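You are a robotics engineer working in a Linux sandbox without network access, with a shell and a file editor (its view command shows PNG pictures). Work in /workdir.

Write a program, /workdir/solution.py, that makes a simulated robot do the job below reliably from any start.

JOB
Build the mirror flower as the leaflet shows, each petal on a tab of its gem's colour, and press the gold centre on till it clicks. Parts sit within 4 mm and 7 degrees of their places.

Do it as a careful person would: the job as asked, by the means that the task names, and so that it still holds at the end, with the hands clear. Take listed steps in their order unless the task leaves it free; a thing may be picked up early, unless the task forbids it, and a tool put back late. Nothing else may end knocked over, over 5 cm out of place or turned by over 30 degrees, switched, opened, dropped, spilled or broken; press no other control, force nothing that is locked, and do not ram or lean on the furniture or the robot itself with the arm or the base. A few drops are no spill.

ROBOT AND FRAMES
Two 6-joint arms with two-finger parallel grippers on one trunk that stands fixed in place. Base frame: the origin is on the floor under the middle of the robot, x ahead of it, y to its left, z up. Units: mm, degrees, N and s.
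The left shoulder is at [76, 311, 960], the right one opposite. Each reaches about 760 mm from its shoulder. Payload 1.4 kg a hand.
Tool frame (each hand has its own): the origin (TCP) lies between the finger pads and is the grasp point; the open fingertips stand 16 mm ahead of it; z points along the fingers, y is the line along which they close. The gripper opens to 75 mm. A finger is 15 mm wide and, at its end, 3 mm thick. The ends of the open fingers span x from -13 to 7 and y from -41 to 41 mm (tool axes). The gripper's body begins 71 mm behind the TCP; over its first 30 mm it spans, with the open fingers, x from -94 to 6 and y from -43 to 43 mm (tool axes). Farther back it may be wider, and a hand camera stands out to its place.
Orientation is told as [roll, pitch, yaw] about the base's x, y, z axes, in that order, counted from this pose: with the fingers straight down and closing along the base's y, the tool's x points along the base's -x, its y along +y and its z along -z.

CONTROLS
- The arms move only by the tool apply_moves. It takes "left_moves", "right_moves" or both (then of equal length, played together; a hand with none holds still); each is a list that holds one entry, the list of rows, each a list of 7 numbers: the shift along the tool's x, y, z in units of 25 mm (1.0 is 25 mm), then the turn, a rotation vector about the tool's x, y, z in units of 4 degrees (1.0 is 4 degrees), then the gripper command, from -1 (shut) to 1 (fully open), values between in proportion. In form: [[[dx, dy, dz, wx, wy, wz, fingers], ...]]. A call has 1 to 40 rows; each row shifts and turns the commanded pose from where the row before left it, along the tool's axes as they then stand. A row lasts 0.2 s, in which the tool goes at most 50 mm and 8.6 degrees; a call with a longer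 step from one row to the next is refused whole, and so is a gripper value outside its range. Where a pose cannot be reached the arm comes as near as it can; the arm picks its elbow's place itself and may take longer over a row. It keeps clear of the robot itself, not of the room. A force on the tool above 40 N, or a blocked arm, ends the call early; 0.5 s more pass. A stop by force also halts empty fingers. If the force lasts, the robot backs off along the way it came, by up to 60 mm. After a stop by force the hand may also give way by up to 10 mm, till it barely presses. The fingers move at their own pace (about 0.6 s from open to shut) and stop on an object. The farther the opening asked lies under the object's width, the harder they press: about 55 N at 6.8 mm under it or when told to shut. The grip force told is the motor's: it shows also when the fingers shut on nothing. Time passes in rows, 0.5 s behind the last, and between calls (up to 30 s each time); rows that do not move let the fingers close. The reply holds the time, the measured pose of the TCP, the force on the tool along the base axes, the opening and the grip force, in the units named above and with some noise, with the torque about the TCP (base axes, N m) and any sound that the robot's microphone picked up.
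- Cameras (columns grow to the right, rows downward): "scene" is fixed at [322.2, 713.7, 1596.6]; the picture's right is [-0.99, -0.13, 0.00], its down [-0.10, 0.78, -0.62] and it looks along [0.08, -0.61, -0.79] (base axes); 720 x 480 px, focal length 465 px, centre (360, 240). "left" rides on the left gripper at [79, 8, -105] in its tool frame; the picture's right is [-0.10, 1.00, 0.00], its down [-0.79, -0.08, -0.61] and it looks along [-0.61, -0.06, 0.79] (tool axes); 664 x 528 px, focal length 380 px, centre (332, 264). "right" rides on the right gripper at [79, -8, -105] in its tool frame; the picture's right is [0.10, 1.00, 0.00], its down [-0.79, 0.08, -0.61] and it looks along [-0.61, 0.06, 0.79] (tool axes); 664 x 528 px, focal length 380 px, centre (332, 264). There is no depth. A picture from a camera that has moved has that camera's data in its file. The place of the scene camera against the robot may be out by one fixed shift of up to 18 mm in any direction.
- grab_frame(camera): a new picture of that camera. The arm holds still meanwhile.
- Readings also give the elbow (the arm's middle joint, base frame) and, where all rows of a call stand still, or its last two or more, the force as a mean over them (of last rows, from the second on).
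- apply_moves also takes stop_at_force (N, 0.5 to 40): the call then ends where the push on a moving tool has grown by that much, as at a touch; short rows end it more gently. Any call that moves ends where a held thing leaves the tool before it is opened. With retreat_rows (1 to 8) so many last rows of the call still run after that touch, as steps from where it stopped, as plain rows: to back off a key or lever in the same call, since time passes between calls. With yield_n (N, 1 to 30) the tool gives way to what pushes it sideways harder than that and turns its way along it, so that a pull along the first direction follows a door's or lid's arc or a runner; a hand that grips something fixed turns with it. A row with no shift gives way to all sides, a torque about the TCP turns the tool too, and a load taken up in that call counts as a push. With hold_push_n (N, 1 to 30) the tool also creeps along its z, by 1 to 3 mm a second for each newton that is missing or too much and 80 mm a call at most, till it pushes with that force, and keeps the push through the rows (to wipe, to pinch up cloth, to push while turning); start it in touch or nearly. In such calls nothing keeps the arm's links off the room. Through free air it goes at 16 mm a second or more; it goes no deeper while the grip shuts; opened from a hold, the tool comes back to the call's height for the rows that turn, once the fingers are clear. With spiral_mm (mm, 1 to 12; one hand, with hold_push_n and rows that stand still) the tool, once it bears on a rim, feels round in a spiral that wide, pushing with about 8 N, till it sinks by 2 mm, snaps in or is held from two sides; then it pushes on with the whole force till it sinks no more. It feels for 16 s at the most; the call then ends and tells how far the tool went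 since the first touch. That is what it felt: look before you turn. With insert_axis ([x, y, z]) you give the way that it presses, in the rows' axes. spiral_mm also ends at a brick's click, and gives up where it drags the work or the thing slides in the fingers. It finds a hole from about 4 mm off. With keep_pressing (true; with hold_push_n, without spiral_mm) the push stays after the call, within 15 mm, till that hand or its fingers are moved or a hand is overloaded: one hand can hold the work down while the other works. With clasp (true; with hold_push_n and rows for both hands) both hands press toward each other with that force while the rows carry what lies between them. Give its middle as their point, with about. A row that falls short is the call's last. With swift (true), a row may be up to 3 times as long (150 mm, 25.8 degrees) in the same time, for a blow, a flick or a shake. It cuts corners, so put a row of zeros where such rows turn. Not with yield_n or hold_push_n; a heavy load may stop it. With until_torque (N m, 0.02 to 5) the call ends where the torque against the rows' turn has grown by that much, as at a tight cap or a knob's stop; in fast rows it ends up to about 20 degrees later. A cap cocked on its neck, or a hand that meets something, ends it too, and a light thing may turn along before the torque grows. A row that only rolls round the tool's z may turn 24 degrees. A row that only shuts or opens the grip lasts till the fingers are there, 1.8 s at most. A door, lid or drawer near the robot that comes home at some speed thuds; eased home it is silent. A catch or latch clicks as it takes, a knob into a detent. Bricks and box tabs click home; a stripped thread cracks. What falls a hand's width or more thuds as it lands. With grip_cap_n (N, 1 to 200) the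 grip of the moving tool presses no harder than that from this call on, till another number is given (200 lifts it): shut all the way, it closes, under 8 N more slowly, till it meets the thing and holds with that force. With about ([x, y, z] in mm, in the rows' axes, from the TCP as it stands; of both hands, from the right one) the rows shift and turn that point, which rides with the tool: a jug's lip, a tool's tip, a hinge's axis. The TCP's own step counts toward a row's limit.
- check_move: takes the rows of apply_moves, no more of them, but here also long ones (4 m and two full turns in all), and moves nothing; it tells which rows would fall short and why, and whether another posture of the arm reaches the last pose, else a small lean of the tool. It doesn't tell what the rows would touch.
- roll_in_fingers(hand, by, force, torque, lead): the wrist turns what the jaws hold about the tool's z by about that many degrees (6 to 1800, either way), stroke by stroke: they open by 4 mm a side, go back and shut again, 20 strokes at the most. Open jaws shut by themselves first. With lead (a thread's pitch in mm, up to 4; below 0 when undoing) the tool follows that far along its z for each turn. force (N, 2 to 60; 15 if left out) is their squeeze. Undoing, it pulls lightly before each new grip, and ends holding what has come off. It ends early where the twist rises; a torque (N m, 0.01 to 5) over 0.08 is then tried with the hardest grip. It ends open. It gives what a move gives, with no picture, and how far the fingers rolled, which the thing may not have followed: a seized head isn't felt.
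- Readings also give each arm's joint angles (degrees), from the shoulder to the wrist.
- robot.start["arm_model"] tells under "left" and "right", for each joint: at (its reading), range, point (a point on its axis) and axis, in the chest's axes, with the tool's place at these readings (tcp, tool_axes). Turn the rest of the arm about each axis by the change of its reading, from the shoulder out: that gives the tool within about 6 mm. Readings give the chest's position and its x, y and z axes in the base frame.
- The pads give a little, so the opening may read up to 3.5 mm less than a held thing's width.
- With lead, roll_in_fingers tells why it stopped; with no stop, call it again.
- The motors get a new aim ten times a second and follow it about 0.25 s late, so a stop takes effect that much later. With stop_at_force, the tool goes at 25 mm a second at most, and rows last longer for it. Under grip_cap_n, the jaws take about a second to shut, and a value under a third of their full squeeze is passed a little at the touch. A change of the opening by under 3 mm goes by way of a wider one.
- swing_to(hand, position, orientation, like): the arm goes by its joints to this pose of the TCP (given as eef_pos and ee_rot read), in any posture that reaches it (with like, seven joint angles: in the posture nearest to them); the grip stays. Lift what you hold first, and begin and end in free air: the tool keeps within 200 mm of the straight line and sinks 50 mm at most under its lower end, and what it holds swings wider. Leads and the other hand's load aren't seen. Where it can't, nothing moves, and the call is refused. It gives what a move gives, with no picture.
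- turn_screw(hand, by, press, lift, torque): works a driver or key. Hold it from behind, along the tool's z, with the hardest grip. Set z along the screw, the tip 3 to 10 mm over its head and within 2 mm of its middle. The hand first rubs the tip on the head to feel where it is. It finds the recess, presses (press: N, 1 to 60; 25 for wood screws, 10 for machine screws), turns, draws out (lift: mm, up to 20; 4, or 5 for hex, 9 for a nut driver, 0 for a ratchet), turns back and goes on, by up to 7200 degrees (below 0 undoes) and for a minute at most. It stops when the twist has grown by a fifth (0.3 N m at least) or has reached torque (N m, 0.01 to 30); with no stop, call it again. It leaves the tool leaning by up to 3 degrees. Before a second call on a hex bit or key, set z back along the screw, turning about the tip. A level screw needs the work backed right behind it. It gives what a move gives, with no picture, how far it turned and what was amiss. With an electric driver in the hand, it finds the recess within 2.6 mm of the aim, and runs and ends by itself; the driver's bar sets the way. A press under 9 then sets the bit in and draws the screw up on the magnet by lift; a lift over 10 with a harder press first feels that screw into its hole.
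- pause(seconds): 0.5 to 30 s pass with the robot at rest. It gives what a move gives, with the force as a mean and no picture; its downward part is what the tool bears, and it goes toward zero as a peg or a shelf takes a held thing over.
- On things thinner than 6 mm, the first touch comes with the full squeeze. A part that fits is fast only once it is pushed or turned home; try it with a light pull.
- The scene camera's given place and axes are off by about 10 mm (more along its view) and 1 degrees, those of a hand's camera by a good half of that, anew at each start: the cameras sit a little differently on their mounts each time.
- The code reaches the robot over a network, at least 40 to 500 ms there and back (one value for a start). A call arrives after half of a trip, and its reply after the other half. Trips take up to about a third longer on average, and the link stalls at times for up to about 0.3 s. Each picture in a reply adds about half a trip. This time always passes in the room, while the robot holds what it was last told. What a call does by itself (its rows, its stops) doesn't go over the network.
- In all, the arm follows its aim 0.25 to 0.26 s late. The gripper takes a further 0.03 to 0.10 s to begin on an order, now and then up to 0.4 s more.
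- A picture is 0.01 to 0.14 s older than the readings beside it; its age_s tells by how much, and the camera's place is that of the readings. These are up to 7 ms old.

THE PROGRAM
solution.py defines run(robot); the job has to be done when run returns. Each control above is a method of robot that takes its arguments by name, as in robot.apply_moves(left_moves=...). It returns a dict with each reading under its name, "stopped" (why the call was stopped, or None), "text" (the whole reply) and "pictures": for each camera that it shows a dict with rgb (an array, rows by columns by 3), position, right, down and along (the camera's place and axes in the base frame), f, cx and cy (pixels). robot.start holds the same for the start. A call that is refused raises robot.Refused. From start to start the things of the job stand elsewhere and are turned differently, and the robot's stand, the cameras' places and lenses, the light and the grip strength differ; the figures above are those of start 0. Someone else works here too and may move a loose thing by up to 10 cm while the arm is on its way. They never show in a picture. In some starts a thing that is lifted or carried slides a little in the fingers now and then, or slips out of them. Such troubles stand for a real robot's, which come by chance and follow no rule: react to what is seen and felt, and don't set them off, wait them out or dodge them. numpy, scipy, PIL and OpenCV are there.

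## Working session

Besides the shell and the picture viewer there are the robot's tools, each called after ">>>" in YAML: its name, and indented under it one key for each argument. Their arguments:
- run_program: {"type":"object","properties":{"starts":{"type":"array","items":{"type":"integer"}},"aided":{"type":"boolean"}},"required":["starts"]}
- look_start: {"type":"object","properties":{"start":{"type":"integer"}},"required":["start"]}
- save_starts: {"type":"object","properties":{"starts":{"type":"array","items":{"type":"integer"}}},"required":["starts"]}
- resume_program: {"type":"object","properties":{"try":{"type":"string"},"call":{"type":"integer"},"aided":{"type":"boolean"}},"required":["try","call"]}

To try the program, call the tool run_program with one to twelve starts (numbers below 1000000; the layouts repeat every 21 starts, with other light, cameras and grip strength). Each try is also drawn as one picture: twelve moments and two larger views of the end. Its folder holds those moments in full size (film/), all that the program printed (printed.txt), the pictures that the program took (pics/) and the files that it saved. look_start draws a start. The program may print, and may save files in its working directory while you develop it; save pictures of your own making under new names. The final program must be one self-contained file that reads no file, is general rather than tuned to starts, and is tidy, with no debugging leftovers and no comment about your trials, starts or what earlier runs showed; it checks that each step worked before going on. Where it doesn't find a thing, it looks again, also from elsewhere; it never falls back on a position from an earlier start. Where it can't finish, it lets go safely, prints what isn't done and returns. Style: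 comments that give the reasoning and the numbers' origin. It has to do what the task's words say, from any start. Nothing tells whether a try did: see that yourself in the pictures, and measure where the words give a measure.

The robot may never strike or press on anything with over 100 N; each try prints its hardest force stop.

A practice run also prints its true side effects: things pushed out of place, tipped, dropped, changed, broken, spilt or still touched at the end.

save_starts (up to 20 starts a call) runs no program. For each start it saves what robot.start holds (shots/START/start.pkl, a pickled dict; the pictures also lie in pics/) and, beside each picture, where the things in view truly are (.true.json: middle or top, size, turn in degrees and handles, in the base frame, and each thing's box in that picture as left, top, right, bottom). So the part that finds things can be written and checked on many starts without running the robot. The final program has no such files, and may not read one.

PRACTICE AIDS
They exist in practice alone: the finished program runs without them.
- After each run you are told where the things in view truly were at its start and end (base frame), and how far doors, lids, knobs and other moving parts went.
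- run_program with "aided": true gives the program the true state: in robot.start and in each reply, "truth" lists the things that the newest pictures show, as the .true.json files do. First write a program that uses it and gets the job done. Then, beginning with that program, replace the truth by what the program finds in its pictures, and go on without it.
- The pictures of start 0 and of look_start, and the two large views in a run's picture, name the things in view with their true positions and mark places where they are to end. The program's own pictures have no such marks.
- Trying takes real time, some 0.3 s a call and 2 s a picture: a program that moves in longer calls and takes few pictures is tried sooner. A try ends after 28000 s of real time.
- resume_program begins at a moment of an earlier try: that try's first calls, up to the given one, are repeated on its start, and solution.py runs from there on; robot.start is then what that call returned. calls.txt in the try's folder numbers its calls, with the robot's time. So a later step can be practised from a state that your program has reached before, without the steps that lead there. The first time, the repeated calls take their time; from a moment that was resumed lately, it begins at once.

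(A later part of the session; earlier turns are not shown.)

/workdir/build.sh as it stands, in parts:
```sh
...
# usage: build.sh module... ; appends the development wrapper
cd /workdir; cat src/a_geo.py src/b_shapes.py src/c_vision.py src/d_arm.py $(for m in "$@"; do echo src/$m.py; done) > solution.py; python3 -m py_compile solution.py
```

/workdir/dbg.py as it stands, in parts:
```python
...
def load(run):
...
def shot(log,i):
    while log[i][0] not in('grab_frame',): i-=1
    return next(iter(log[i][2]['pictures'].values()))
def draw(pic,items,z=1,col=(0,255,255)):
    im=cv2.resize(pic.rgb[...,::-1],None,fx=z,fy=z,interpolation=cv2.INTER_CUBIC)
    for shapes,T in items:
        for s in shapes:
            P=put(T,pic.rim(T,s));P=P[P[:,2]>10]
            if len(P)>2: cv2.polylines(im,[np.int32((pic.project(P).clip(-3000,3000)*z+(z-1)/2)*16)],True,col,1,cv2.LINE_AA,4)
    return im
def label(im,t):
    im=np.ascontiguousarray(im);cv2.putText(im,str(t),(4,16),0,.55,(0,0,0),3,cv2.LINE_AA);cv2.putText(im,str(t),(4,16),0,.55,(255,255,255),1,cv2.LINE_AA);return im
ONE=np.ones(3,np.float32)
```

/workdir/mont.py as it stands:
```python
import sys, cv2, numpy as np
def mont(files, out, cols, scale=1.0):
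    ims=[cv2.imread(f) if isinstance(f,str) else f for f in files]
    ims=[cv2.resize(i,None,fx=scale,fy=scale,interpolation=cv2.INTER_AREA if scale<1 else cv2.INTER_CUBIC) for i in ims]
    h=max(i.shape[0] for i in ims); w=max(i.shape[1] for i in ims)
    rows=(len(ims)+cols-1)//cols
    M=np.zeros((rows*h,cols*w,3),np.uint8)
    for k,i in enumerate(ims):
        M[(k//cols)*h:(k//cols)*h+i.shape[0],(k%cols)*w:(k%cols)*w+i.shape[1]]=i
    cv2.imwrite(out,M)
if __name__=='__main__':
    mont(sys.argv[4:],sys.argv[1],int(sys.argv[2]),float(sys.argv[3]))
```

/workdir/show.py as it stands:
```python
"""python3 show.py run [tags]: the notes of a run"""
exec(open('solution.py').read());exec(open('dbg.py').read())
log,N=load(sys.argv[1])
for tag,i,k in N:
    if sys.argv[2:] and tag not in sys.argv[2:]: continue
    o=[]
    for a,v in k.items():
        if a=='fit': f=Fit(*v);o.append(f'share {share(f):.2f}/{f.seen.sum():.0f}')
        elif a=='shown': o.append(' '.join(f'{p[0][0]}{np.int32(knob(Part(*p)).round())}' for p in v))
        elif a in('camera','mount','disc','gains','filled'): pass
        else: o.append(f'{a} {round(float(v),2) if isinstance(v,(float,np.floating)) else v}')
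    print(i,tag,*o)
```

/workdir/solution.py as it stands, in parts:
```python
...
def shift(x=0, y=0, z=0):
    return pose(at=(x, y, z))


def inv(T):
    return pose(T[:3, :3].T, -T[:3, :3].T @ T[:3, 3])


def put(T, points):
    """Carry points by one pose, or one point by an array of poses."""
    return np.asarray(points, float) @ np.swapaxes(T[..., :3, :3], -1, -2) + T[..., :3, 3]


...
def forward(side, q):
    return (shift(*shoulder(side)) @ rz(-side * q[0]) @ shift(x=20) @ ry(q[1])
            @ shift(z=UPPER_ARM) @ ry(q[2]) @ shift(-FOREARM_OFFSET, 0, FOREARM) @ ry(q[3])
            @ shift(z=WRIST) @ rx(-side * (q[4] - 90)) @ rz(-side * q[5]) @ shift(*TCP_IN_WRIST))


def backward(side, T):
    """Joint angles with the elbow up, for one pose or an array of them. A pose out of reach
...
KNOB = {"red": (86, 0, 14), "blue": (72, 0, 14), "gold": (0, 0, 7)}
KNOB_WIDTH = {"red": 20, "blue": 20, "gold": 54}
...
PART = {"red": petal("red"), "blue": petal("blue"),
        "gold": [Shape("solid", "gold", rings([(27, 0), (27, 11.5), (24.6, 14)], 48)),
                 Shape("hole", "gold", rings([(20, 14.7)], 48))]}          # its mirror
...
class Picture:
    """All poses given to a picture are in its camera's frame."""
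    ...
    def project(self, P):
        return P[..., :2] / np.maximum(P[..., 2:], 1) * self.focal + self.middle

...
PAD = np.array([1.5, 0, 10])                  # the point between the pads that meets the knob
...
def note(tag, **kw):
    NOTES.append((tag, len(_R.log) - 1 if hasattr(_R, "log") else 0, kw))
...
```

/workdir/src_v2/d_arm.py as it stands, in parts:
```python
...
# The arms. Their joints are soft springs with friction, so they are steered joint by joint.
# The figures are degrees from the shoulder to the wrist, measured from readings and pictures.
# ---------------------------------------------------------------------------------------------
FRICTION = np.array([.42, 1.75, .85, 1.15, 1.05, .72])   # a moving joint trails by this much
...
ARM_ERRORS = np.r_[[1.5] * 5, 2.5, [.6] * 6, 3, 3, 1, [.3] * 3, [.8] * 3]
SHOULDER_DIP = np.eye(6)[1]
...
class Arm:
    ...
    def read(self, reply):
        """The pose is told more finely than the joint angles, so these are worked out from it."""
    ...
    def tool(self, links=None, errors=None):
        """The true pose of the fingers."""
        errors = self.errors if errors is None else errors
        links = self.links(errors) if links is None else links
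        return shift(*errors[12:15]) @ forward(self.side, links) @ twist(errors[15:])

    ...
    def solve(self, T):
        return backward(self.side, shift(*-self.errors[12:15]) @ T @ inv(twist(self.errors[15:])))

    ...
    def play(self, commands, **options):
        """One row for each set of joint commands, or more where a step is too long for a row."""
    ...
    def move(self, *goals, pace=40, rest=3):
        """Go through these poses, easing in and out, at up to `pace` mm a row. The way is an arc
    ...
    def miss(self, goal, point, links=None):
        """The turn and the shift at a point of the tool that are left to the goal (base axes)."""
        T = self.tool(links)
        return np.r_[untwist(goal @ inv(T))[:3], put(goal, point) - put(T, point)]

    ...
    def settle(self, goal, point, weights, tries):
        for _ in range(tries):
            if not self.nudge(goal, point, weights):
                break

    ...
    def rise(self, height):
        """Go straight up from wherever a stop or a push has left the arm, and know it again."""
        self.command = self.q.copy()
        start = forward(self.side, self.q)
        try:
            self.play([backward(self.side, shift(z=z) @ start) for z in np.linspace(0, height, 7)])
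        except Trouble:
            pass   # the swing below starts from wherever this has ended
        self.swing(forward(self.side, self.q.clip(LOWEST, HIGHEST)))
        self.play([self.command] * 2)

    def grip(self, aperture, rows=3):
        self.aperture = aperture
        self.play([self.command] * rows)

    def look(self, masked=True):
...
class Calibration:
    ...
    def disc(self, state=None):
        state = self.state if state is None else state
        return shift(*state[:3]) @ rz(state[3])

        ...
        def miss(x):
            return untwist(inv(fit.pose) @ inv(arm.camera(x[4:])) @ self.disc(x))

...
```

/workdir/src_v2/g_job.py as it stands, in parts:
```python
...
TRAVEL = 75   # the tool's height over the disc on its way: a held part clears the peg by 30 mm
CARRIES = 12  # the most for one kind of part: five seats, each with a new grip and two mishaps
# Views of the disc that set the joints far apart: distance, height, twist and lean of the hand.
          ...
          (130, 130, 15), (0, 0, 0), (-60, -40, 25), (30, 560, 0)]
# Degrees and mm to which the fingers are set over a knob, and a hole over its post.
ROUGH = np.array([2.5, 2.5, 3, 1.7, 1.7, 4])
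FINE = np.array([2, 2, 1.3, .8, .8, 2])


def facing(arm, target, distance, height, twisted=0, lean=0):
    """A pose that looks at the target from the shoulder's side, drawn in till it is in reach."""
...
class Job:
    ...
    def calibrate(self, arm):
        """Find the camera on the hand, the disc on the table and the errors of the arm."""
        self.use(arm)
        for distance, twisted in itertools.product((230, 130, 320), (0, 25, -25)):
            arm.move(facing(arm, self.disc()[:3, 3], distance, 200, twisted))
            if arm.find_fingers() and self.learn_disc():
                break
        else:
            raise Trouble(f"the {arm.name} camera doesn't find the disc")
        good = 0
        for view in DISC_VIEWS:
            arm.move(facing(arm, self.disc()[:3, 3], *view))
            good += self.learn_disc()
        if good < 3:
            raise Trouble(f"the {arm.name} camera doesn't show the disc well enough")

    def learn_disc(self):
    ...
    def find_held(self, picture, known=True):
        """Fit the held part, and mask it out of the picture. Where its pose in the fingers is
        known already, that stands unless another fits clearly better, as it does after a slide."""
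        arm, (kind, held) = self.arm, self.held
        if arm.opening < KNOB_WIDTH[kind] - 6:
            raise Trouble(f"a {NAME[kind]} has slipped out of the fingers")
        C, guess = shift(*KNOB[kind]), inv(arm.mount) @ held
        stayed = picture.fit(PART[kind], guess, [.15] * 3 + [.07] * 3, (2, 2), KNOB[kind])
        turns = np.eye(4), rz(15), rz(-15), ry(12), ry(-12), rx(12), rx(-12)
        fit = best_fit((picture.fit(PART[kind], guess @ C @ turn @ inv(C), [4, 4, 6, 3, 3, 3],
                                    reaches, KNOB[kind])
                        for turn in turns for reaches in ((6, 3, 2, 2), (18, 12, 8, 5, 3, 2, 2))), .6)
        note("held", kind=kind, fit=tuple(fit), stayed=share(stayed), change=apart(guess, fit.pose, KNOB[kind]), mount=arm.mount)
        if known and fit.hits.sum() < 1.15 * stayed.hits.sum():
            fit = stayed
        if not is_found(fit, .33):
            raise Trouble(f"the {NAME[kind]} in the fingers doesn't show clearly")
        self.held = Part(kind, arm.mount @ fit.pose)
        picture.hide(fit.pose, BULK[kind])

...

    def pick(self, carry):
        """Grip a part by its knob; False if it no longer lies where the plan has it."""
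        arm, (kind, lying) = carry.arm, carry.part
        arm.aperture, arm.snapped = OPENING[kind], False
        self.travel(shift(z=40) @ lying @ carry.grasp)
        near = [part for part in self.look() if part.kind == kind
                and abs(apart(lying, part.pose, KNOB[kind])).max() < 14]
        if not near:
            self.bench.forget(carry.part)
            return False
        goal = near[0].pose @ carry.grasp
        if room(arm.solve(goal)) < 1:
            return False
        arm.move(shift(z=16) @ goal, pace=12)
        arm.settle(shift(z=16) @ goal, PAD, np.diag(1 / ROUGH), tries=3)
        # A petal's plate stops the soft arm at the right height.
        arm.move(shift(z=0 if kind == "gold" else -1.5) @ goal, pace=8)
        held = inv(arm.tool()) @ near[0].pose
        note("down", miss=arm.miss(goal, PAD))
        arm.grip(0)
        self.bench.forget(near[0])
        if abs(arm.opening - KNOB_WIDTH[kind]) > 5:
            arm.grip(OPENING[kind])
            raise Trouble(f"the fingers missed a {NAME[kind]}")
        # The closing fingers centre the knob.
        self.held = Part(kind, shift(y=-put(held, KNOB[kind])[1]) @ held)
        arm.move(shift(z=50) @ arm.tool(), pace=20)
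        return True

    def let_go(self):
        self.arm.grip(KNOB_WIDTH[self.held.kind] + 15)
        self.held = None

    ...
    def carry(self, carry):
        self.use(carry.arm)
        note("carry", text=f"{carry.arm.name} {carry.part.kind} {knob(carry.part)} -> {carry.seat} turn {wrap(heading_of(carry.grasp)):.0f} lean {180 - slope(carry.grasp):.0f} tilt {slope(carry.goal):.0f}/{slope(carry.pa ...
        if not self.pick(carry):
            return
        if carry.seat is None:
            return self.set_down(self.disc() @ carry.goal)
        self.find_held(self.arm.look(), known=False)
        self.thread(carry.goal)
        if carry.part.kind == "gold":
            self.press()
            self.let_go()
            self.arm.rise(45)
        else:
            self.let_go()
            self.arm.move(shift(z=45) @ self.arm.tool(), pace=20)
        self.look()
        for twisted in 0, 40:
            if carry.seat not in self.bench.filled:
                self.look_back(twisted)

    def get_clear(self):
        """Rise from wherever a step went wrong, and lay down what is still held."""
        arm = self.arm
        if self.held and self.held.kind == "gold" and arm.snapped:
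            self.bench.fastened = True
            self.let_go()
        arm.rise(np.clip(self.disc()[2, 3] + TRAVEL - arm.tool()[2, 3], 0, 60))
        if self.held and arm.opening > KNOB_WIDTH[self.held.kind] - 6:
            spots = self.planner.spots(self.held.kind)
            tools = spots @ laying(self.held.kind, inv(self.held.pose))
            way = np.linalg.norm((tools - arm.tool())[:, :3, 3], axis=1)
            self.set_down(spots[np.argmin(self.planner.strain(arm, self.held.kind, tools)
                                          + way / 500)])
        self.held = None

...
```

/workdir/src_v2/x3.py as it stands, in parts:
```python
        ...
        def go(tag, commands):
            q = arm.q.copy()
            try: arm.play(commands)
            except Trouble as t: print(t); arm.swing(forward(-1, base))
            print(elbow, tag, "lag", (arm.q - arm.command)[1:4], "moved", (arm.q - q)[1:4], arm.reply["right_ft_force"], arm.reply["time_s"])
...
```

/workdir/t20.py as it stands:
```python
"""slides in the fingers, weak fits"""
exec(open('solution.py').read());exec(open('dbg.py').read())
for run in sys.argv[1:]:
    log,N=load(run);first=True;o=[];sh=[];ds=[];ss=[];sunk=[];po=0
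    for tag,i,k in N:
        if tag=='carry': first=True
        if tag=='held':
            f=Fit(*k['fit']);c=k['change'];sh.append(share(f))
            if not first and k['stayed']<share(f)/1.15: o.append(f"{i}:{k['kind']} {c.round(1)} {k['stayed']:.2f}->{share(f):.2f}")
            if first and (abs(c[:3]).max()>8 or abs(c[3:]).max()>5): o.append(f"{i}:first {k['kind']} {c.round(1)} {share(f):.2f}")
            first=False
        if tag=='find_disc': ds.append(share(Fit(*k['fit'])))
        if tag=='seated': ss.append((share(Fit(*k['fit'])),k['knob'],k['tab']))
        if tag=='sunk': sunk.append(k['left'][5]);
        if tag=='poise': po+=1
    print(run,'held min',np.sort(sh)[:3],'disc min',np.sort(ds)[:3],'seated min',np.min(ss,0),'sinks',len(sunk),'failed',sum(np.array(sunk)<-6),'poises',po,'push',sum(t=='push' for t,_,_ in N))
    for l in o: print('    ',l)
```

```bash
cd /workdir; python3 - <<'E'
def sub(p,*pairs):
    s=open(p).read()
    for a,b in pairs:
        assert s.count(a)==1,(p,a,s.count(a));s=s.replace(a,b)
    open(p,'w').write(s)
sub('src/d_arm.py',
('''        """Go straight up from wherever a stop or a push has left the arm, and know it again."""
        self.command = self.q.copy()
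        start = forward(self.side, self.q)
        try:
            self.play([backward(self.side, shift(z=z) @ start) for z in np.linspace(0, height, 7)])
''','''        """Go straight up from wherever a stop or a push has left the arm, and know it again. The
        shoulder's command first has to cross the friction, which it was leading downward."""
        self.command = self.q.copy()
        start, crossed = forward(self.side, self.q), 2 * FRICTION * SHOULDER_DIP
        try:
            self.play([backward(self.side, shift(z=z) @ start) - crossed
                       for z in np.linspace(0, height, 7)])
'''),
('''    def grip(self, aperture, rows=3):
        self.aperture = aperture
        self.play([self.command] * rows)
''','''    def relax(self):
        """Take back half of the command's lead; friction keeps the joints where they are."""
        self.play([(self.command + self.q) / 2])

    def grip(self, aperture):
        self.aperture = aperture
        self.play([self.command] * 3)
'''))
sub('src/g_job.py',
('''FINE = np.array([2, 2, 1.3, .8, .8, 2])
''','''FINE = np.array([2, 2, 1.3, .8, .8, 2])
'''),
('''# Degrees and mm to which the fingers are set over a knob, and a hole over its post.
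ROUGH = np.array([2.5, 2.5, 3, 1.7, 1.7, 4])
''','''# Degrees and mm to which the fingers are set over a knob and beside it, and a hole over its post.
OVER = np.array([2.5, 2.5, 3, 1.7, 1.7, 4])
BESIDE = np.array([4, 4, 4, 4, 4, 3])
'''),
('''        arm.settle(shift(z=16) @ goal, PAD, np.diag(1 / ROUGH), tries=3)
''','''        arm.settle(shift(z=16) @ goal, PAD, np.diag(1 / OVER), tries=3)
'''),
('''        held = inv(arm.tool()) @ near[0].pose
''','''        note("down0", miss=arm.miss(goal, PAD))
        arm.settle(goal, PAD, np.diag(1 / BESIDE), tries=3)
        held = inv(arm.tool()) @ near[0].pose
'''),
('''        self.arm.grip(KNOB_WIDTH[self.held.kind] + 15)
''','''        # The robot won't keep a command that is 3 degrees off the tool when the fingers let go.
        self.arm.relax()
        self.arm.grip(KNOB_WIDTH[self.held.kind] + 15)
'''),
('''        if arm.opening < KNOB_WIDTH[kind] - 6:
            raise''','''        if not self.grips(kind):
            raise'''),
('''        if abs(arm.opening - KNOB_WIDTH[kind]) > 5:
''','''        if not self.grips(kind):
'''),
('''        if self.held and arm.opening > KNOB_WIDTH[self.held.kind] - 6:
''','''        if self.held and self.grips(self.held.kind):
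'''),
('''    def pick(self, carry):''','''    def grips(self, kind):
        """The opening reads up to 3.5 mm under the width of what is held."""
        return abs(self.arm.opening - KNOB_WIDTH[kind]) < 6

    def pick(self, carry):'''),
('''        for distance, twisted in itertools.product((230, 130, 320), (0, 25, -25)):
            arm.move(facing(arm, self.disc()[:3, 3], distance, 200, twisted))
''','''        before = self.calibration.state.copy(), self.calibration.cov.copy()
        for distance, twisted in itertools.product((170, 70, 270), (0, 25, -25)):
            arm.move(facing(arm, self.disc()[:3, 3], distance, 220, twisted, 25))
'''),
('''        if good < 3:
''','''        if good < 3:
            self.calibration.state[:], self.calibration.cov = before   # the first view misled
'''),
('''            self.arm.rise(45)''','''            self.arm.rise(40)'''),
("CARRIES = 12 ","CARRIES = 20 "),
)
E
./build.sh e_bench f_plan g_job dev; cat src/x2.py src/x3.py | head -30; python3 - <<'E'
exec(open('/workdir/solution.py').read());exec(open('/workdir/dbg.py').read())
class R: pass
r=R();r.start=pickle.load(open('/workdir/shots/14/start.pkl','rb'))
a=Arm(r,'right',np.zeros(len(ARM_ERRORS)))
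T=facing(a,np.array([500,0,758.]),170,220,0,25);print(T[:3,3],a.solve(T))
pic=Picture(r.start['pictures']['right'],ONE)
for d in ((417,0),(467,50),(467,-100),(517,50),(517,-100),(617,-50)): print(d,pic.project(put(inv(T@a.mount),[*d,758])))
E
```

```text
ORDER = ["gold"]


def run(robot):
    cal = Calibration()
    arm = Arm(robot, "right", cal.errors("right"))
    for elbow in (33, 42):
        base = np.array([10, 72 - elbow / 2, elbow, 70 - elbow / 2, 90, 0.])
        arm.swing(forward(-1, base))
        def go(tag, commands):
            q = arm.q.copy()
            try: arm.play(commands)
            except Trouble as t: print(t); arm.swing(forward(-1, base))
            print(elbow, tag, "lag", (arm.q - arm.command)[1:4], "moved", (arm.q - q)[1:4], arm.reply["right_ft_force"], arm.reply["time_s"])
        for _ in range(4): go("still", [base] * 4)
        for _ in range(3):
            q = arm.q.copy(); arm.read(robot.pause(seconds=1)); print("pause", (arm.q - q)[1:4], arm.reply["right_ft_force"])
        for j, size in ((0, .3), (5, .5), (1, 1.)):
            for rows in (1, 6):
                for s in (1, -1, 1, -1):
                    go(f"j{j+1} {s} rows {rows}", list(np.linspace(arm.command, base + np.eye(6)[j] * size * s, rows + 1)[1:]) + [base + np.eye(6)[j] * size * s] * 2)
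[359.54 -95.77 978.  ] [34.29  6.25 99.34 49.41 90.   -0.  ]
(417, 0) [385.76  92.17]
(467, 50) [383.84 151.74]
(467, -100) [253.67  61.86]
(517, 50) [351.01 175.95]
(517, -100) [226.27 101.16]
(617, -50) [228.19 180.07]
```

>>> run_program:
  starts: [28,42,44,46,50,51,53,54,57,58,59,60]

```text
start 28: the program ran to its end; ended at 642 s after 296 calls; force stops 0; side effects: none; picture: runs/016_start28/film.png
truly, at the start (base frame, mm): large flower petal middle [457.0, 349.0, 755.0], turned -168.0 degrees; large flower petal middle [431.0, 183.0, 758.0], turned -90.0 degrees; large flower petal middle [419.0, 94.0, 758.0], turned 90.0 degrees; large flower petal middle [576.0, 258.0, 758.0], turned 106.0 degrees; large flower petal middle [604.0, 112.0, 758.0], turned -169.0 degrees; small flower petal middle [457.0, -367.0, 758.0], turned -11.0 degrees; small flower petal middle [368.0, -383.0, 758.0], turned 160.0 degrees; small flower petal middle [675.0, -409.0, 757.0], turned 174.0 degrees; small flower petal middle [588.0, -295.0, 758.0], turned -54.0 degrees; small flower petal middle [439.0, -494.0, 758.0], turned -46.0 degrees; gold flower centre middle [544.0, -458.0, 755.0], turned 44.0 degrees
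truly, at the end (base frame, mm): large flower petal middle [537.0, -161.0, 768.0], turned -161.0 degrees; large flower petal middle [582.0, -97.0, 768.0], turned -89.0 degrees; large flower petal middle [537.0, -36.0, 768.0], turned -19.0 degrees; large flower petal middle [463.0, -61.0, 768.0], turned 54.0 degrees; large flower petal middle [464.0, -138.0, 768.0], turned 127.0 degrees; small flower petal middle [461.0, -99.0, 775.0], turned 91.0 degrees; small flower petal middle [500.0, -151.0, 775.0], turned 163.0 degrees; small flower petal middle [562.0, -130.0, 775.0], turned -125.0 degrees; small flower petal middle [561.0, -65.0, 775.0], turned -53.0 degrees; small flower petal middle [499.0, -46.0, 775.0], turned 18.0 degrees; gold flower centre middle [517.0, -98.0, 780.0], turned 75.0 degrees
The flower is built.
calls 297 real 945 cpu 65

start 42: the program ran to its end; ended at 658 s after 287 calls; force stops 0; side effects: none; picture: runs/016_start42/film.png
truly, at the start (base frame, mm): large flower petal middle [503.0, 440.0, 755.0], turned -80.0 degrees; large flower petal middle [381.0, 283.0, 758.0], turned -90.0 degrees; large flower petal middle [369.0, 194.0, 758.0], turned 90.0 degrees; large flower petal middle [341.0, 447.0, 754.0], turned 93.0 degrees; large flower petal middle [562.0, 205.0, 758.0], turned -16.0 degrees; small flower petal middle [329.0, -188.0, 758.0], turned 98.0 degrees; small flower petal middle [436.0, -193.0, 758.0], turned -31.0 degrees; small flower petal middle [408.0, -383.0, 758.0], turned -45.0 degrees; small flower petal middle [306.0, -313.0, 758.0], turned -23.0 degrees; small flower petal middle [616.0, -384.0, 758.0], turned 42.0 degrees; gold flower centre middle [565.0, -245.0, 755.0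], turned -50.0 degrees; marble disc middle [467.0, 0.0, 765.0], turned -90.0 degrees; green project board middle [455.0, 0.0, 748.0], turned -90.0 degrees
truly, at the end (base frame, mm): large flower petal middle [487.0, -64.0, 768.0], turned -163.0 degrees; large flower petal middle [413.0, -39.0, 768.0], turned 123.0 degrees; large flower petal middle [415.0, 38.0, 768.0], turned 53.0 degrees; large flower petal middle [489.0, 61.0, 768.0], turned -18.0 degrees; large flower petal middle [533.0, -3.0, 768.0], turned -91.0 degrees; small flower petal middle [413.0, -1.0, 775.0], turned 90.0 degrees; small flower petal middle [512.0, -35.0, 775.0], turned -127.0 degrees; small flower petal middle [449.0, -54.0, 775.0], turned 160.0 degrees; small flower petal middle [513.0, 30.0, 775.0], turned -56.0 degrees; small flower petal middle [452.0, 51.0, 775.0], turned 17.0 degrees; gold flower centre middle [468.0, -1.0, 780.0], turned -23.0 degrees
The flower is built.
calls 288 real 971 cpu 70

start 44: the program ran to its end; ended at 713 s after 308 calls; force stops 0; side effects: none; picture: runs/016_start44/film.png
truly, at the start (base frame, mm): large flower petal middle [393.0, 391.0, 756.0], turned 5.0 degrees; large flower petal middle [380.0, 262.0, 758.0], turned -67.0 degrees; large flower petal middle [369.0, 144.0, 758.0], turned 90.0 degrees; large flower petal middle [621.0, 303.0, 758.0], turned 12.0 degrees; large flower petal middle [554.0, 165.0, 758.0], turned 94.0 degrees; small flower petal middle [509.0, -260.0, 758.0], turned -122.0 degrees; small flower petal middle [636.0, -432.0, 755.0], turned 51.0 degrees; small flower petal middle [340.0, -443.0, 758.0], turned -142.0 degrees; small flower petal middle [457.0, -387.0, 758.0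], turned -27.0 degrees; small flower petal middle [643.0, -321.0, 755.0], turned 95.0 degrees; gold flower centre middle [514.0, -490.0, 752.0], turned 65.0 degrees
truly, at the end (base frame, mm): large flower petal middle [485.0, 12.0, 768.0], turned -18.0 degrees; large flower petal middle [412.0, -89.0, 768.0], turned 126.0 degrees; large flower petal middle [485.0, -112.0, 768.0], turned -162.0 degrees; large flower petal middle [531.0, -50.0, 768.0], turned -90.0 degrees; large flower petal middle [411.0, -11.0, 768.0], turned 54.0 degrees; small flower petal middle [409.0, -50.0, 775.0], turned 90.0 degrees; small flower petal middle [447.0, -102.0, 775.0], turned 162.0 degrees; small flower petal middle [510.0, -82.0, 775.0], turned -126.0 degrees; small flower petal middle [448.0, 2.0, 775.0], turned 18.0 degrees
The flower is built.
calls 309 real 1095 cpu 78

start 46: the program ran to its end; ended at 848 s after 318 calls; force stops 0; side effects: none; picture: runs/016_start46/film.png
truly, at the start (base frame, mm): large flower petal middle [385.0, 292.0, 758.0], turned -3.0 degrees; large flower petal middle [431.0, 183.0, 758.0], turned -90.0 degrees; large flower petal middle [419.0, 94.0, 758.0], turned 90.0 degrees; large flower petal middle [599.0, 296.0, 758.0], turned 135.0 degrees; large flower petal middle [553.0, 112.0, 758.0], turned 25.0 degrees; small flower petal middle [415.0, -291.0, 758.0], turned -86.0 degrees; small flower petal middle [367.0, -386.0, 758.0], turned -128.0 degrees; small flower petal middle [504.0, -478.0, 758.0], turned 95.0 degrees; small flower petal middle [535.0, -292.0, 758.0], turned 117.0 degrees; small flower petal middle [565.0, -383.0, 758.0], turned -90.0 degrees; gold flower centre middle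 [627.0, -528.0, 753.0], turned 75.0 degrees
truly, at the end (base frame, mm): large flower petal middle [462.0, -61.0, 768.0], turned 54.0 degrees; large flower petal middle [580.0, -99.0, 768.0], turned -89.0 degrees; large flower petal middle [535.0, -162.0, 768.0], turned -162.0 degrees; large flower petal middle [461.0, -138.0, 768.0], turned 125.0 degrees; large flower petal middle [536.0, -37.0, 768.0], turned -19.0 degrees; small flower petal middle [460.0, -99.0, 775.0], turned 89.0 degrees; small flower petal middle [498.0, -46.0, 775.0], turned 18.0 degrees; small flower petal middle [497.0, -152.0, 775.0], turned 162.0 degrees; small flower petal middle [559.0, -132.0, 775.0], turned -126.0 degrees; small flower petal middle [560.0, -67.0, 775.0], turned -54.0 degrees; gold flower centre middle [627.0, -528.0, 753.0], turned 75.0 degrees
Gave up: 20 carries weren't enough
Not seen in place: 1 x gold centre
calls 319 real 1198 cpu 153

start 50: the program ran to its end; ended at 634 s after 266 calls; force stops 0; side effects: none; picture: runs/016_start50/film.png
truly, at the start (base frame, mm): large flower petal middle [386.0, 433.0, 756.0], turned -149.0 degrees; large flower petal middle [381.0, 283.0, 758.0], turned -90.0 degrees; large flower petal middle [369.0, 194.0, 758.0], turned 90.0 degrees; large flower petal middle [546.0, 422.0, 758.0], turned -172.0 degrees; large flower petal middle [510.0, 212.0, 758.0], turned 162.0 degrees; small flower petal middle [429.0, -197.0, 758.0], turned 81.0 degrees; small flower petal middle [390.0, -276.0, 758.0], turned 85.0 degrees; small flower petal middle [337.0, -362.0, 758.0], turned -104.0 degrees; small flower petal middle [581.0, -208.0, 758.0], turned -100.0 degrees; small flower petal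 middle [515.0, -283.0, 758.0], turned -90.0 degrees; gold flower centre middle [560.0, -406.0, 755.0], turned 139.0 degrees; marble disc middle [467.0, 0.0, 765.0], turned -90.0 degrees; green project board middle [455.0, 0.0, 748.0], turned -90.0 degrees
truly, at the end (base frame, mm): large flower petal middle [486.0, 61.0, 768.0], turned -18.0 degrees; large flower petal middle [531.0, -1.0, 768.0], turned -90.0 degrees; large flower petal middle [413.0, 38.0, 768.0], turned 54.0 degrees; large flower petal middle [486.0, -63.0, 768.0], turned -163.0 degrees; large flower petal middle [412.0, -39.0, 768.0], turned 126.0 degrees; small flower petal middle [410.0, -1.0, 775.0], turned 91.0 degrees; small flower petal middle [449.0, 52.0, 775.0], turned 18.0 degrees; small flower petal middle [448.0, -54.0, 775.0], turned 161.0 degrees; small flower petal middle [510.0, 32.0, 775.0], turned -54.0 degrees; small flower petal middle [510.0, -33.0, 775.0], turned -125.0 degrees; gold flower centre middle [465.0, -1.0, 780.0], turned -160.0 degrees
The flower is built.
calls 267 real 1036 cpu 83

start 51: the program ran to its end; ended at 612 s after 264 calls; force stops 0; side effects: none; picture: runs/016_start51/film.png
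truly, at the start (base frame, mm): large flower petal middle [448.0, 487.0, 756.0], turned -82.0 degrees; large flower petal middle [380.0, 333.0, 758.0], turned -90.0 degrees; large flower petal middle [369.0, 244.0, 758.0], turned 90.0 degrees; large flower petal middle [607.0, 411.0, 758.0], turned -153.0 degrees; large flower petal middle [535.0, 272.0, 758.0], turned -96.0 degrees; small flower petal middle [365.0, -141.0, 758.0], turned -86.0 degrees; small flower petal middle [390.0, -226.0, 758.0], turned 85.0 degrees; small flower petal middle [399.0, -355.0, 758.0], turned 99.0 degrees; small flower petal middle [564.0, -143.0, 758.0], turned -2.0 degrees; small flower petal middle [619.0, -305.0, 758.0], turned 155.0 degrees; gold flower centre middle [453.0, -136.0, 755.0], turned 90.0 degrees; marble disc middle [467.0, 50.0, 765.0], turned -90.0 degrees; green project board middle [455.0, 50.0, 748.0], turned -90.0 degrees
truly, at the end (base frame, mm): large flower petal middle [412.0, 90.0, 768.0], turned 54.0 degrees; large flower petal middle [486.0, 113.0, 768.0], turned -19.0 degrees; large flower petal middle [412.0, 12.0, 768.0], turned 126.0 degrees; large flower petal middle [486.0, -12.0, 768.0], turned -162.0 degrees; large flower petal middle [531.0, 51.0, 768.0], turned -91.0 degrees; small flower petal middle [510.0, 83.0, 775.0], turned -54.0 degrees; small flower petal middle [410.0, 51.0, 775.0], turned 88.0 degrees; small flower petal middle [448.0, -2.0, 775.0], turned 161.0 degrees; small flower petal middle [448.0, 104.0, 775.0], turned 18.0 degrees; small flower petal middle [510.0, 19.0, 775.0], turned -125.0 degrees; gold flower centre middle [465.0, 51.0, 780.0], turned 150.0 degrees
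The flower is built.
calls 265 real 968 cpu 65

start 53: the program ran to its end; ended at 790 s after 331 calls; force stops 0; side effects: none; picture: runs/016_start53/film.png
truly, at the start (base frame, mm): large flower petal middle [382.0, 559.0, 750.0], turned -134.0 degrees; large flower petal middle [382.0, 375.0, 758.0], turned -130.0 degrees; large flower petal middle [369.0, 244.0, 758.0], turned 90.0 degrees; large flower petal middle [566.0, 474.0, 757.0], turned 102.0 degrees; large flower petal middle [535.0, 272.0, 758.0], turned -96.0 degrees; small flower petal middle [425.0, -138.0, 758.0], turned -62.0 degrees; small flower petal middle [428.0, -291.0, 758.0], turned 170.0 degrees; small flower petal middle [326.0, -330.0, 758.0], turned 48.0 degrees; small flower petal middle [585.0, -130.0, 758.0], turned -78.0 degrees; small flower petal middle [618.0, -344.0, 758.0], turned 76.0 degrees; gold flower centre middle [318.0, -166.0, 755.0], turned -88.0 degrees; marble disc middle [467.0, 50.0, 765.0], turned -90.0 degrees; green project board middle [455.0, 50.0, 748.0], turned -90.0 degrees; flower leaflet middle [768.0, 146.0, 873.0], turned -95.0 degrees
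truly, at the end (base frame, mm): large flower petal middle [487.0, 115.0, 768.0], turned -18.0 degrees; large flower petal middle [533.0, 54.0, 768.0], turned -89.0 degrees; large flower petal middle [415.0, 13.0, 768.0], turned 127.0 degrees; large flower petal middle [414.0, 90.0, 768.0], turned 55.0 degrees; large flower petal middle [490.0, -9.0, 768.0], turned -158.0 degrees; small flower petal middle [449.0, 105.0, 775.0], turned 19.0 degrees; small flower petal middle [452.0, 0.0, 775.0], turned 165.0 degrees; small flower petal middle [412.0, 52.0, 775.0], turned 92.0 degrees; small flower petal middle [513.0, 21.0, 775.0], turned -123.0 degrees; small flower petal middle [511.0, 86.0, 775.0], turned -54.0 degrees; gold flower centre middle [467.0, 53.0, 780.0], turned -84.0 degrees
The flower is built.
calls 332 real 1192 cpu 88

start 54: the program ran to its end; ended at 633 s after 267 calls; force stops 0; side effects: none; picture: runs/016_start54/film.png
truly, at the start (base frame, mm): large flower petal middle [427.0, 414.0, 754.0], turned -162.0 degrees; large flower petal middle [381.0, 233.0, 758.0], turned -90.0 degrees; large flower petal middle [369.0, 144.0, 758.0], turned 90.0 degrees; large flower petal middle [614.0, 299.0, 758.0], turned 147.0 degrees; large flower petal middle [506.0, 156.0, 758.0], turned -162.0 degrees; small flower petal middle [365.0, -241.0, 758.0], turned -86.0 degrees; small flower petal middle [390.0, -326.0, 758.0], turned 85.0 degrees; small flower petal middle [360.0, -400.0, 758.0], turned 98.0 degrees; small flower petal middle [540.0, -249.0, 758.0], turned 96.0 degrees; small flower petal middle [587.0, -425.0, 758.0], turned -131.0 degrees; gold flower centre middle [482.0, -431.0, 755.0], turned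 167.0 degrees; marble disc middle [467.0, -50.0, 765.0], turned -90.0 degrees; green project board middle [455.0, -50.0, 748.0], turned -90.0 degrees
truly, at the end (base frame, mm): large flower petal middle [412.0, -11.0, 768.0], turned 54.0 degrees; large flower petal middle [485.0, 13.0, 768.0], turned -17.0 degrees; large flower petal middle [485.0, -112.0, 768.0], turned -162.0 degrees; large flower petal middle [412.0, -88.0, 768.0], turned 126.0 degrees; large flower petal middle [530.0, -50.0, 768.0], turned -90.0 degrees; small flower petal middle [410.0, -50.0, 775.0], turned 90.0 degrees; small flower petal middle [509.0, -82.0, 775.0], turned -126.0 degrees; small flower petal middle [448.0, -102.0, 775.0], turned 162.0 degrees; small flower petal middle [448.0, 3.0, 775.0], turned 18.0 degrees; small flower petal middle [510.0, -16.0, 775.0], turned -53.0 degrees; gold flower centre middle [465.0, -49.0, 780.0], turned -134.0 degrees
The flower is built.
calls 268 real 918 cpu 63

start 57: the program ran to its end; ended at 794 s after 308 calls; force stops 0; side effects: none; picture: runs/016_start57/film.png
truly, at the start (base frame, mm): large flower petal middle [485.0, 293.0, 758.0], turned 4.0 degrees; large flower petal middle [381.0, 183.0, 758.0], turned -90.0 degrees; large flower petal middle [369.0, 94.0, 758.0], turned 90.0 degrees; large flower petal middle [618.0, 301.0, 758.0], turned 116.0 degrees; large flower petal middle [531.0, 150.0, 758.0], turned -124.0 degrees; small flower petal middle [495.0, -331.0, 758.0], turned 3.0 degrees; small flower petal middle [379.0, -417.0, 758.0], turned -127.0 degrees; small flower petal middle [388.0, -527.0, 757.0], turned 157.0 degrees; small flower petal middle [623.0, -477.0,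 758.0], turned 123.0 degrees; small flower petal middle [645.0, -370.0, 754.0], turned 129.0 degrees; gold flower centre middle [322.0, -312.0, 755.0], turned 28.0 degrees; marble disc middle [467.0, -100.0, 765.0], turned -90.0 degrees; green project board middle [455.0, -100.0, 748.0], turned -90.0 degrees
truly, at the end (base frame, mm): large flower petal middle [486.0, -38.0, 768.0], turned -19.0 degrees; large flower petal middle [531.0, -99.0, 768.0], turned -89.0 degrees; large flower petal middle [486.0, -162.0, 768.0], turned -161.0 degrees; large flower petal middle [412.0, -139.0, 768.0], turned 126.0 degrees; large flower petal middle [412.0, -62.0, 768.0], turned 55.0 degrees; small flower petal middle [448.0, -47.0, 775.0], turned 20.0 degrees; small flower petal middle [510.0, -67.0, 775.0], turned -54.0 degrees; small flower petal middle [511.0, -132.0, 775.0], turned -125.0 degrees; small flower petal middle [449.0, -152.0, 775.0], turned 163.0 degrees; gold flower centre middle [466.0, -100.0, 780.0], turned 59.0 degrees
The flower is built.
calls 309 real 1090 cpu 80

start 58: the program ran to its end; ended at 757 s after 296 calls; force stops 0; side effects: none; picture: runs/016_start58/film.png
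truly, at the start (base frame, mm): large flower petal middle [406.0, 391.0, 756.0], turned -10.0 degrees; large flower petal middle [381.0, 233.0, 758.0], turned -90.0 degrees; large flower petal middle [369.0, 144.0, 758.0], turned 90.0 degrees; large flower petal middle [581.0, 358.0, 758.0], turned 17.0 degrees; large flower petal middle [507.0, 153.0, 758.0], turned -170.0 degrees; small flower petal middle [614.0, -373.0, 758.0], turned -163.0 degrees; small flower petal middle [350.0, -354.0, 758.0], turned 128.0 degrees; small flower petal middle [492.0, -429.0, 758.0], turned 176.0 degrees; small flower petal middle [540.0, -249.0, 758.0], turned 96.0 degrees; small flower petal middle [413.0, -246.0, 758.0], turned 11.0 degrees; gold flower centre middle [602.0, -485.0, 752.0], turned -17.0 degrees; marble disc middle [467.0, -50.0, 765.0], turned -90.0 degrees; green project board middle [455.0, -50.0, 748.0], turned -90.0 degrees; flower leaflet middle [751.0, -82.0, 873.0], turned -91.0 degrees
truly, at the end (base frame, mm): large flower petal middle [485.0, -112.0, 768.0], turned -161.0 degrees; large flower petal middle [530.0, -51.0, 768.0], turned -91.0 degrees; small flower petal middle [448.0, -102.0, 775.0], turned 163.0 degrees
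The flower is built.
calls 297 real 1063 cpu 91

start 59: the program ran to its end; ended at 612 s after 278 calls; force stops 0; side effects: none; picture: runs/016_start59/film.png
truly, at the start (base frame, mm): large flower petal middle [329.0, 372.0, 758.0], turned 90.0 degrees; large flower petal middle [331.0, 283.0, 758.0], turned -90.0 degrees; large flower petal middle [319.0, 194.0, 758.0], turned 90.0 degrees; large flower petal middle [460.0, 439.0, 755.0], turned -68.0 degrees; large flower petal middle [538.0, 224.0, 758.0], turned -3.0 degrees; small flower petal middle [329.0, -286.0, 758.0], turned 90.0 degrees; small flower petal middle [551.0, -395.0, 758.0], turned -9.0 degrees; small flower petal middle [356.0, -367.0, 758.0], turned -87.0 degrees; small flower petal middle [418.0, -194.0, 758.0], turned 149.0 degrees; small flower petal middle [500.0, -291.0, 758.0], turned 105.0 degrees; gold flower centre middle [480.0, -368.0, 755.0], turned -90.0 degrees; marble disc middle [417.0, 0.0, 765.0], turned -90.0 degrees; green project board middle [405.0, 0.0, 748.0], turned -90.0 degrees
truly, at the end (base frame, mm): large flower petal middle [437.0, 63.0, 768.0], turned -19.0 degrees; large flower petal middle [363.0, -37.0, 768.0], turned 126.0 degrees; large flower petal middle [364.0, 40.0, 768.0], turned 54.0 degrees; large flower petal middle [436.0, -62.0, 768.0], turned -163.0 degrees; large flower petal middle [482.0, 0.0, 768.0], turned -90.0 degrees; small flower petal middle [400.0, 53.0, 775.0], turned 17.0 degrees; small flower petal middle [361.0, 1.0, 775.0], turned 88.0 degrees; small flower petal middle [398.0, -52.0, 775.0], turned 161.0 degrees; small flower petal middle [461.0, -32.0, 775.0], turned -126.0 degrees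; gold flower centre middle [416.0, 0.0, 780.0], turned -30.0 degrees
The flower is built.
calls 279 real 1020 cpu 66

start 60: the program ran to its end; ended at 666 s after 275 calls; force stops 0; side effects: none; picture: runs/016_start60/film.png
truly, at the start (base frame, mm): large flower petal middle [352.0, 456.0, 750.0], turned 142.0 degrees; large flower petal middle [337.0, 271.0, 758.0], turned 50.0 degrees; large flower petal middle [369.0, 144.0, 758.0], turned 90.0 degrees; large flower petal middle [506.0, 355.0, 758.0], turned -134.0 degrees; large flower petal middle [536.0, 172.0, 758.0], turned -96.0 degrees; small flower petal middle [415.0, -234.0, 758.0], turned 108.0 degrees; small flower petal middle [390.0, -326.0, 758.0], turned 85.0 degrees; small flower petal middle [636.0, -341.0, 755.0], turned 139.0 degrees; small flower petal middle [584.0, -451.0, 758.0], turned 22.0 degrees; small flower petal middle [515.0, -333.0, 758.0], turned -90.0 degrees; gold flower centre middle [465.0, -489.0, 752.0], turned 172.0 degrees
truly, at the end (base frame, mm): large flower petal middle [415.0, -10.0, 768.0], turned 54.0 degrees; large flower petal middle [489.0, 13.0, 768.0], turned -19.0 degrees; large flower petal middle [489.0, -111.0, 768.0], turned -161.0 degrees; large flower petal middle [415.0, -88.0, 768.0], turned 126.0 degrees; large flower petal middle [534.0, -49.0, 768.0], turned -89.0 degrees; small flower petal middle [451.0, -102.0, 775.0], turned 163.0 degrees; small flower petal middle [451.0, 3.0, 775.0], turned 18.0 degrees; small flower petal middle [513.0, -81.0, 775.0], turned -126.0 degrees; small flower petal middle [413.0, -49.0, 775.0], turned 89.0 degrees; small flower petal middle [513.0, -16.0, 775.0],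 turned -52.0 degrees; gold flower centre middle [468.0, -49.0, 780.0], turned -159.0 degrees
The flower is built.
calls 276 real 974 cpu 78
```

```bash
cd /workdir; python3 show.py 016_start46 carry look blob down | awk '$1>=255' | grep -v "kind red\|kind blue" | cut -c1-190 | head -40; python3 t20.py 016_start{28,42,44,46,50,51,53,54,57,58,59,60}
```

```text
255 blob kind gold at [ 624.23 -519.83  763.45] size 0.97 share 0.58/76 knob 0.62 tint 0.41 slope 13.12 z -2.94 far 439.89
255 look g[ 625 -519  764]
255 carry text right gold [ 624.8  -519.22  763.51] -> 10 turn 15 lean 40 tilt 0/13
257 blob kind gold at [ 615.91 -527.21  763.45] size 0.86 share 0.23/230 knob 0.17 tint 0.38 slope 14.95 z -2.42 far 445.12
257 look 
259 blob kind gold at [ 624.34 -520.14  763.45] size 0.97 share 0.63/76 knob 0.69 tint 0.41 slope 13.03 z -2.81 far 440.22
259 look g[ 626 -520  764]
259 carry text right gold [ 625.57 -519.84  763.64] -> None turn -75 lean 53 tilt 0/13
261 blob kind gold at [ 626.59 -506.32  763.45] size 0.9 share 0.20/196 knob 0.27 tint 0.51 slope 16.06 z -1.35 far 427.41
261 look 
263 blob kind gold at [ 625.48 -519.78  763.45] size 0.97 share 0.76/72 knob 0.72 tint 0.43 slope 12.03 z -9.92 far 440.15
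263 look g[ 636 -521  757]
263 carry text right gold [ 635.64 -520.57  756.53] -> None turn -45 lean 53 tilt 0/12
265 blob kind gold at [ 618.07 -509.81  763.45] size 0.87 share 0.20/180 knob 0.23 tint 0.67 slope 12.17 z -10.31 far 428.68
265 look 
267 blob kind gold at [ 623.83 -519.76  763.45] size 0.99 share 0.59/76 knob 0.62 tint 0.4 slope 12.82 z -2.78 far 439.72
267 look g[ 625 -519  764]
267 carry text right gold [ 625.07 -518.93  763.68] -> None turn -75 lean 53 tilt 0/13
269 blob kind gold at [ 626.85 -507.48  763.45] size 0.91 share 0.24/197 knob 0.27 tint 0.48 slope 13.68 z -1.07 far 428.6
269 look 
271 blob kind gold at [ 624.72 -520.83  763.45] size 0.97 share 0.61/76 knob 0.67 tint 0.4 slope 12.81 z -3.18 far 440.98
271 look g[ 625 -520  763]
271 carry text right gold [ 625.33 -520.01  763.27] -> 10 turn 15 lean 40 tilt 0/13
273 blob kind gold at [ 615.66 -528.55  763.45] size 0.86 share 0.26/222 knob 0.16 tint 0.38 slope 15.2 z -2.64 far 446.36
273 look 
275 blob kind gold at [ 625.3  -518.99  763.45] size 0.99 share 0.59/76 knob 0.64 tint 0.41 slope 12.79 z -3.08 far 439.34
275 look g[ 626 -518  763]
275 carry text right gold [ 626.15 -518.29  763.37] -> None turn -75 lean 53 tilt 0/13
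277 blob kind gold at [ 627.02 -506.45  763.45] size 0.91 share 0.20/192 knob 0.27 tint 0.53 slope 17.2 z -2.21 far 427.64
277 look 
279 blob kind gold at [ 623.93 -519.87  763.45] size 0.97 share 0.64/74 knob 0.73 tint 0.42 slope 12.05 z -9.87 far 439.86
279 look g[ 634 -521  757]
279 carry text right gold [ 634.02 -520.69  756.59] -> None turn -75 lean 53 tilt 0/12
281 blob kind gold at [ 626.89 -506.72  763.45] size 0.91 share 0.22/186 knob 0.31 tint 0.59 slope 12.47 z -8.6 far 427.87
281 look 
283 blob kind gold at [ 624.61 -519.94  763.45] size 0.98 share 0.59/75 knob 0.67 tint 0.4 slope 12.96 z -2.94 far 440.09
283 look g[ 625 -520  764]
283 carry text right gold [ 625.47 -519.79  763.51] -> None turn -75 lean 53 tilt 0/13
285 blob kind gold at [ 626.59 -508.21  763.45] size 0.91 share 0.23/197 knob 0.31 tint 0.52 slope 16.19 z -1.52 far 429.23
285 look 
016_start28 held min [0.58 0.59 0.6 ] disc min [0.73 0.76 0.76] seated min [0.44 0.68 0.72] sinks 11 failed 0 poises 23 push 0
016_start42 held min [0.53 0.55 0.66] disc min [0.72 0.72 0.74] seated min [0.36 0.28 0.69] sinks 11 failed 0 poises 28 push 0
016_start44 held min [0.55 0.62 0.66] disc min [0.73 0.73 0.75] seated min [0.45 0.52 0.46] sinks 12 failed 1 poises 25 push 0
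016_start46 held min [0.54 0.55 0.6 ] disc min [0.72 0.72 0.72] seated min [0.44 0.7  0.  ] sinks 10 failed 0 poises 21 push 0
016_start50 held min [0.54 0.57 0.59] disc min [0.71 0.71 0.71] seated min [0.13 0.2  0.74] sinks 11 failed 0 poises 24 push 0
016_start51 held min [0.62 0.65 0.66] disc min [0.73 0.74 0.75] seated min [0.46 0.56 0.81] sinks 11 failed 0 poises 23 push 0
016_start53 held min [0.61 0.62 0.63] disc min [0.68 0.69 0.69] seated min [0.45 0.5  0.8 ] sinks 11 failed 0 poises 29 push 0
016_start54 held min [0.58 0.59 0.62] disc min [0.72 0.73 0.74] seated min [0.07 0.   0.53] sinks 11 failed 0 poises 23 push 0
016_start57 held min [0.58 0.61 0.61] disc min [0.67 0.7  0.71] seated min [0.45 0.56 0.37] sinks 11 failed 0 poises 24 push 0
016_start58 held min [0.58 0.61 0.64] disc min [0.7 0.7 0.7] seated min [0.09 0.06 0.66] sinks 11 failed 0 poises 25 push 0
016_start59 held min [0.56 0.58 0.64] disc min [0.69 0.78 0.79] seated min [0.48 0.62 0.71] sinks 13 failed 2 poises 28 push 0
     265:gold [ 0.8  1.  -0.1 -0.1 -0.2 -0.3] 0.59->0.72
016_start60 held min [0.54 0.55 0.59] disc min [0.71 0.72 0.72] seated min [0.08 0.   0.59] sinks 11 failed 0 poises 23 push 0
```

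```bash
cd /workdir; cat > t21.py <<'E'
"""draw blob fits: t21.py run kind i..."""
exec(open('solution.py').read());exec(open('dbg.py').read())
log,N=load(sys.argv[1]);ims=[]
for i in map(int,sys.argv[3:]):
    pic=Picture(shot(log,i),ONE)
    items=[(PART[k['kind']],k['fit'][0]) for t,j,k in N if j==i and t=='blob' and k['kind'] in sys.argv[2]]
    uv=pic.project(put(items[0][1],KNOB[sys.argv[2].split(',')[0]])) if items else np.array([332,200])
    z=2;im=draw(pic,items,z);raw=draw(pic,[],z);u,v=np.clip(np.int32(uv*z)-[220,160],0,[664*z-440,528*z-320])
    ims+= [label(raw[v:v+320,u:u+440],i),im[v:v+320,u:u+440]]
mont(ims,'v.png',4)
E
python3 t21.py 016_start46 gold 255 257 261 265
```

```text
(no output)
```

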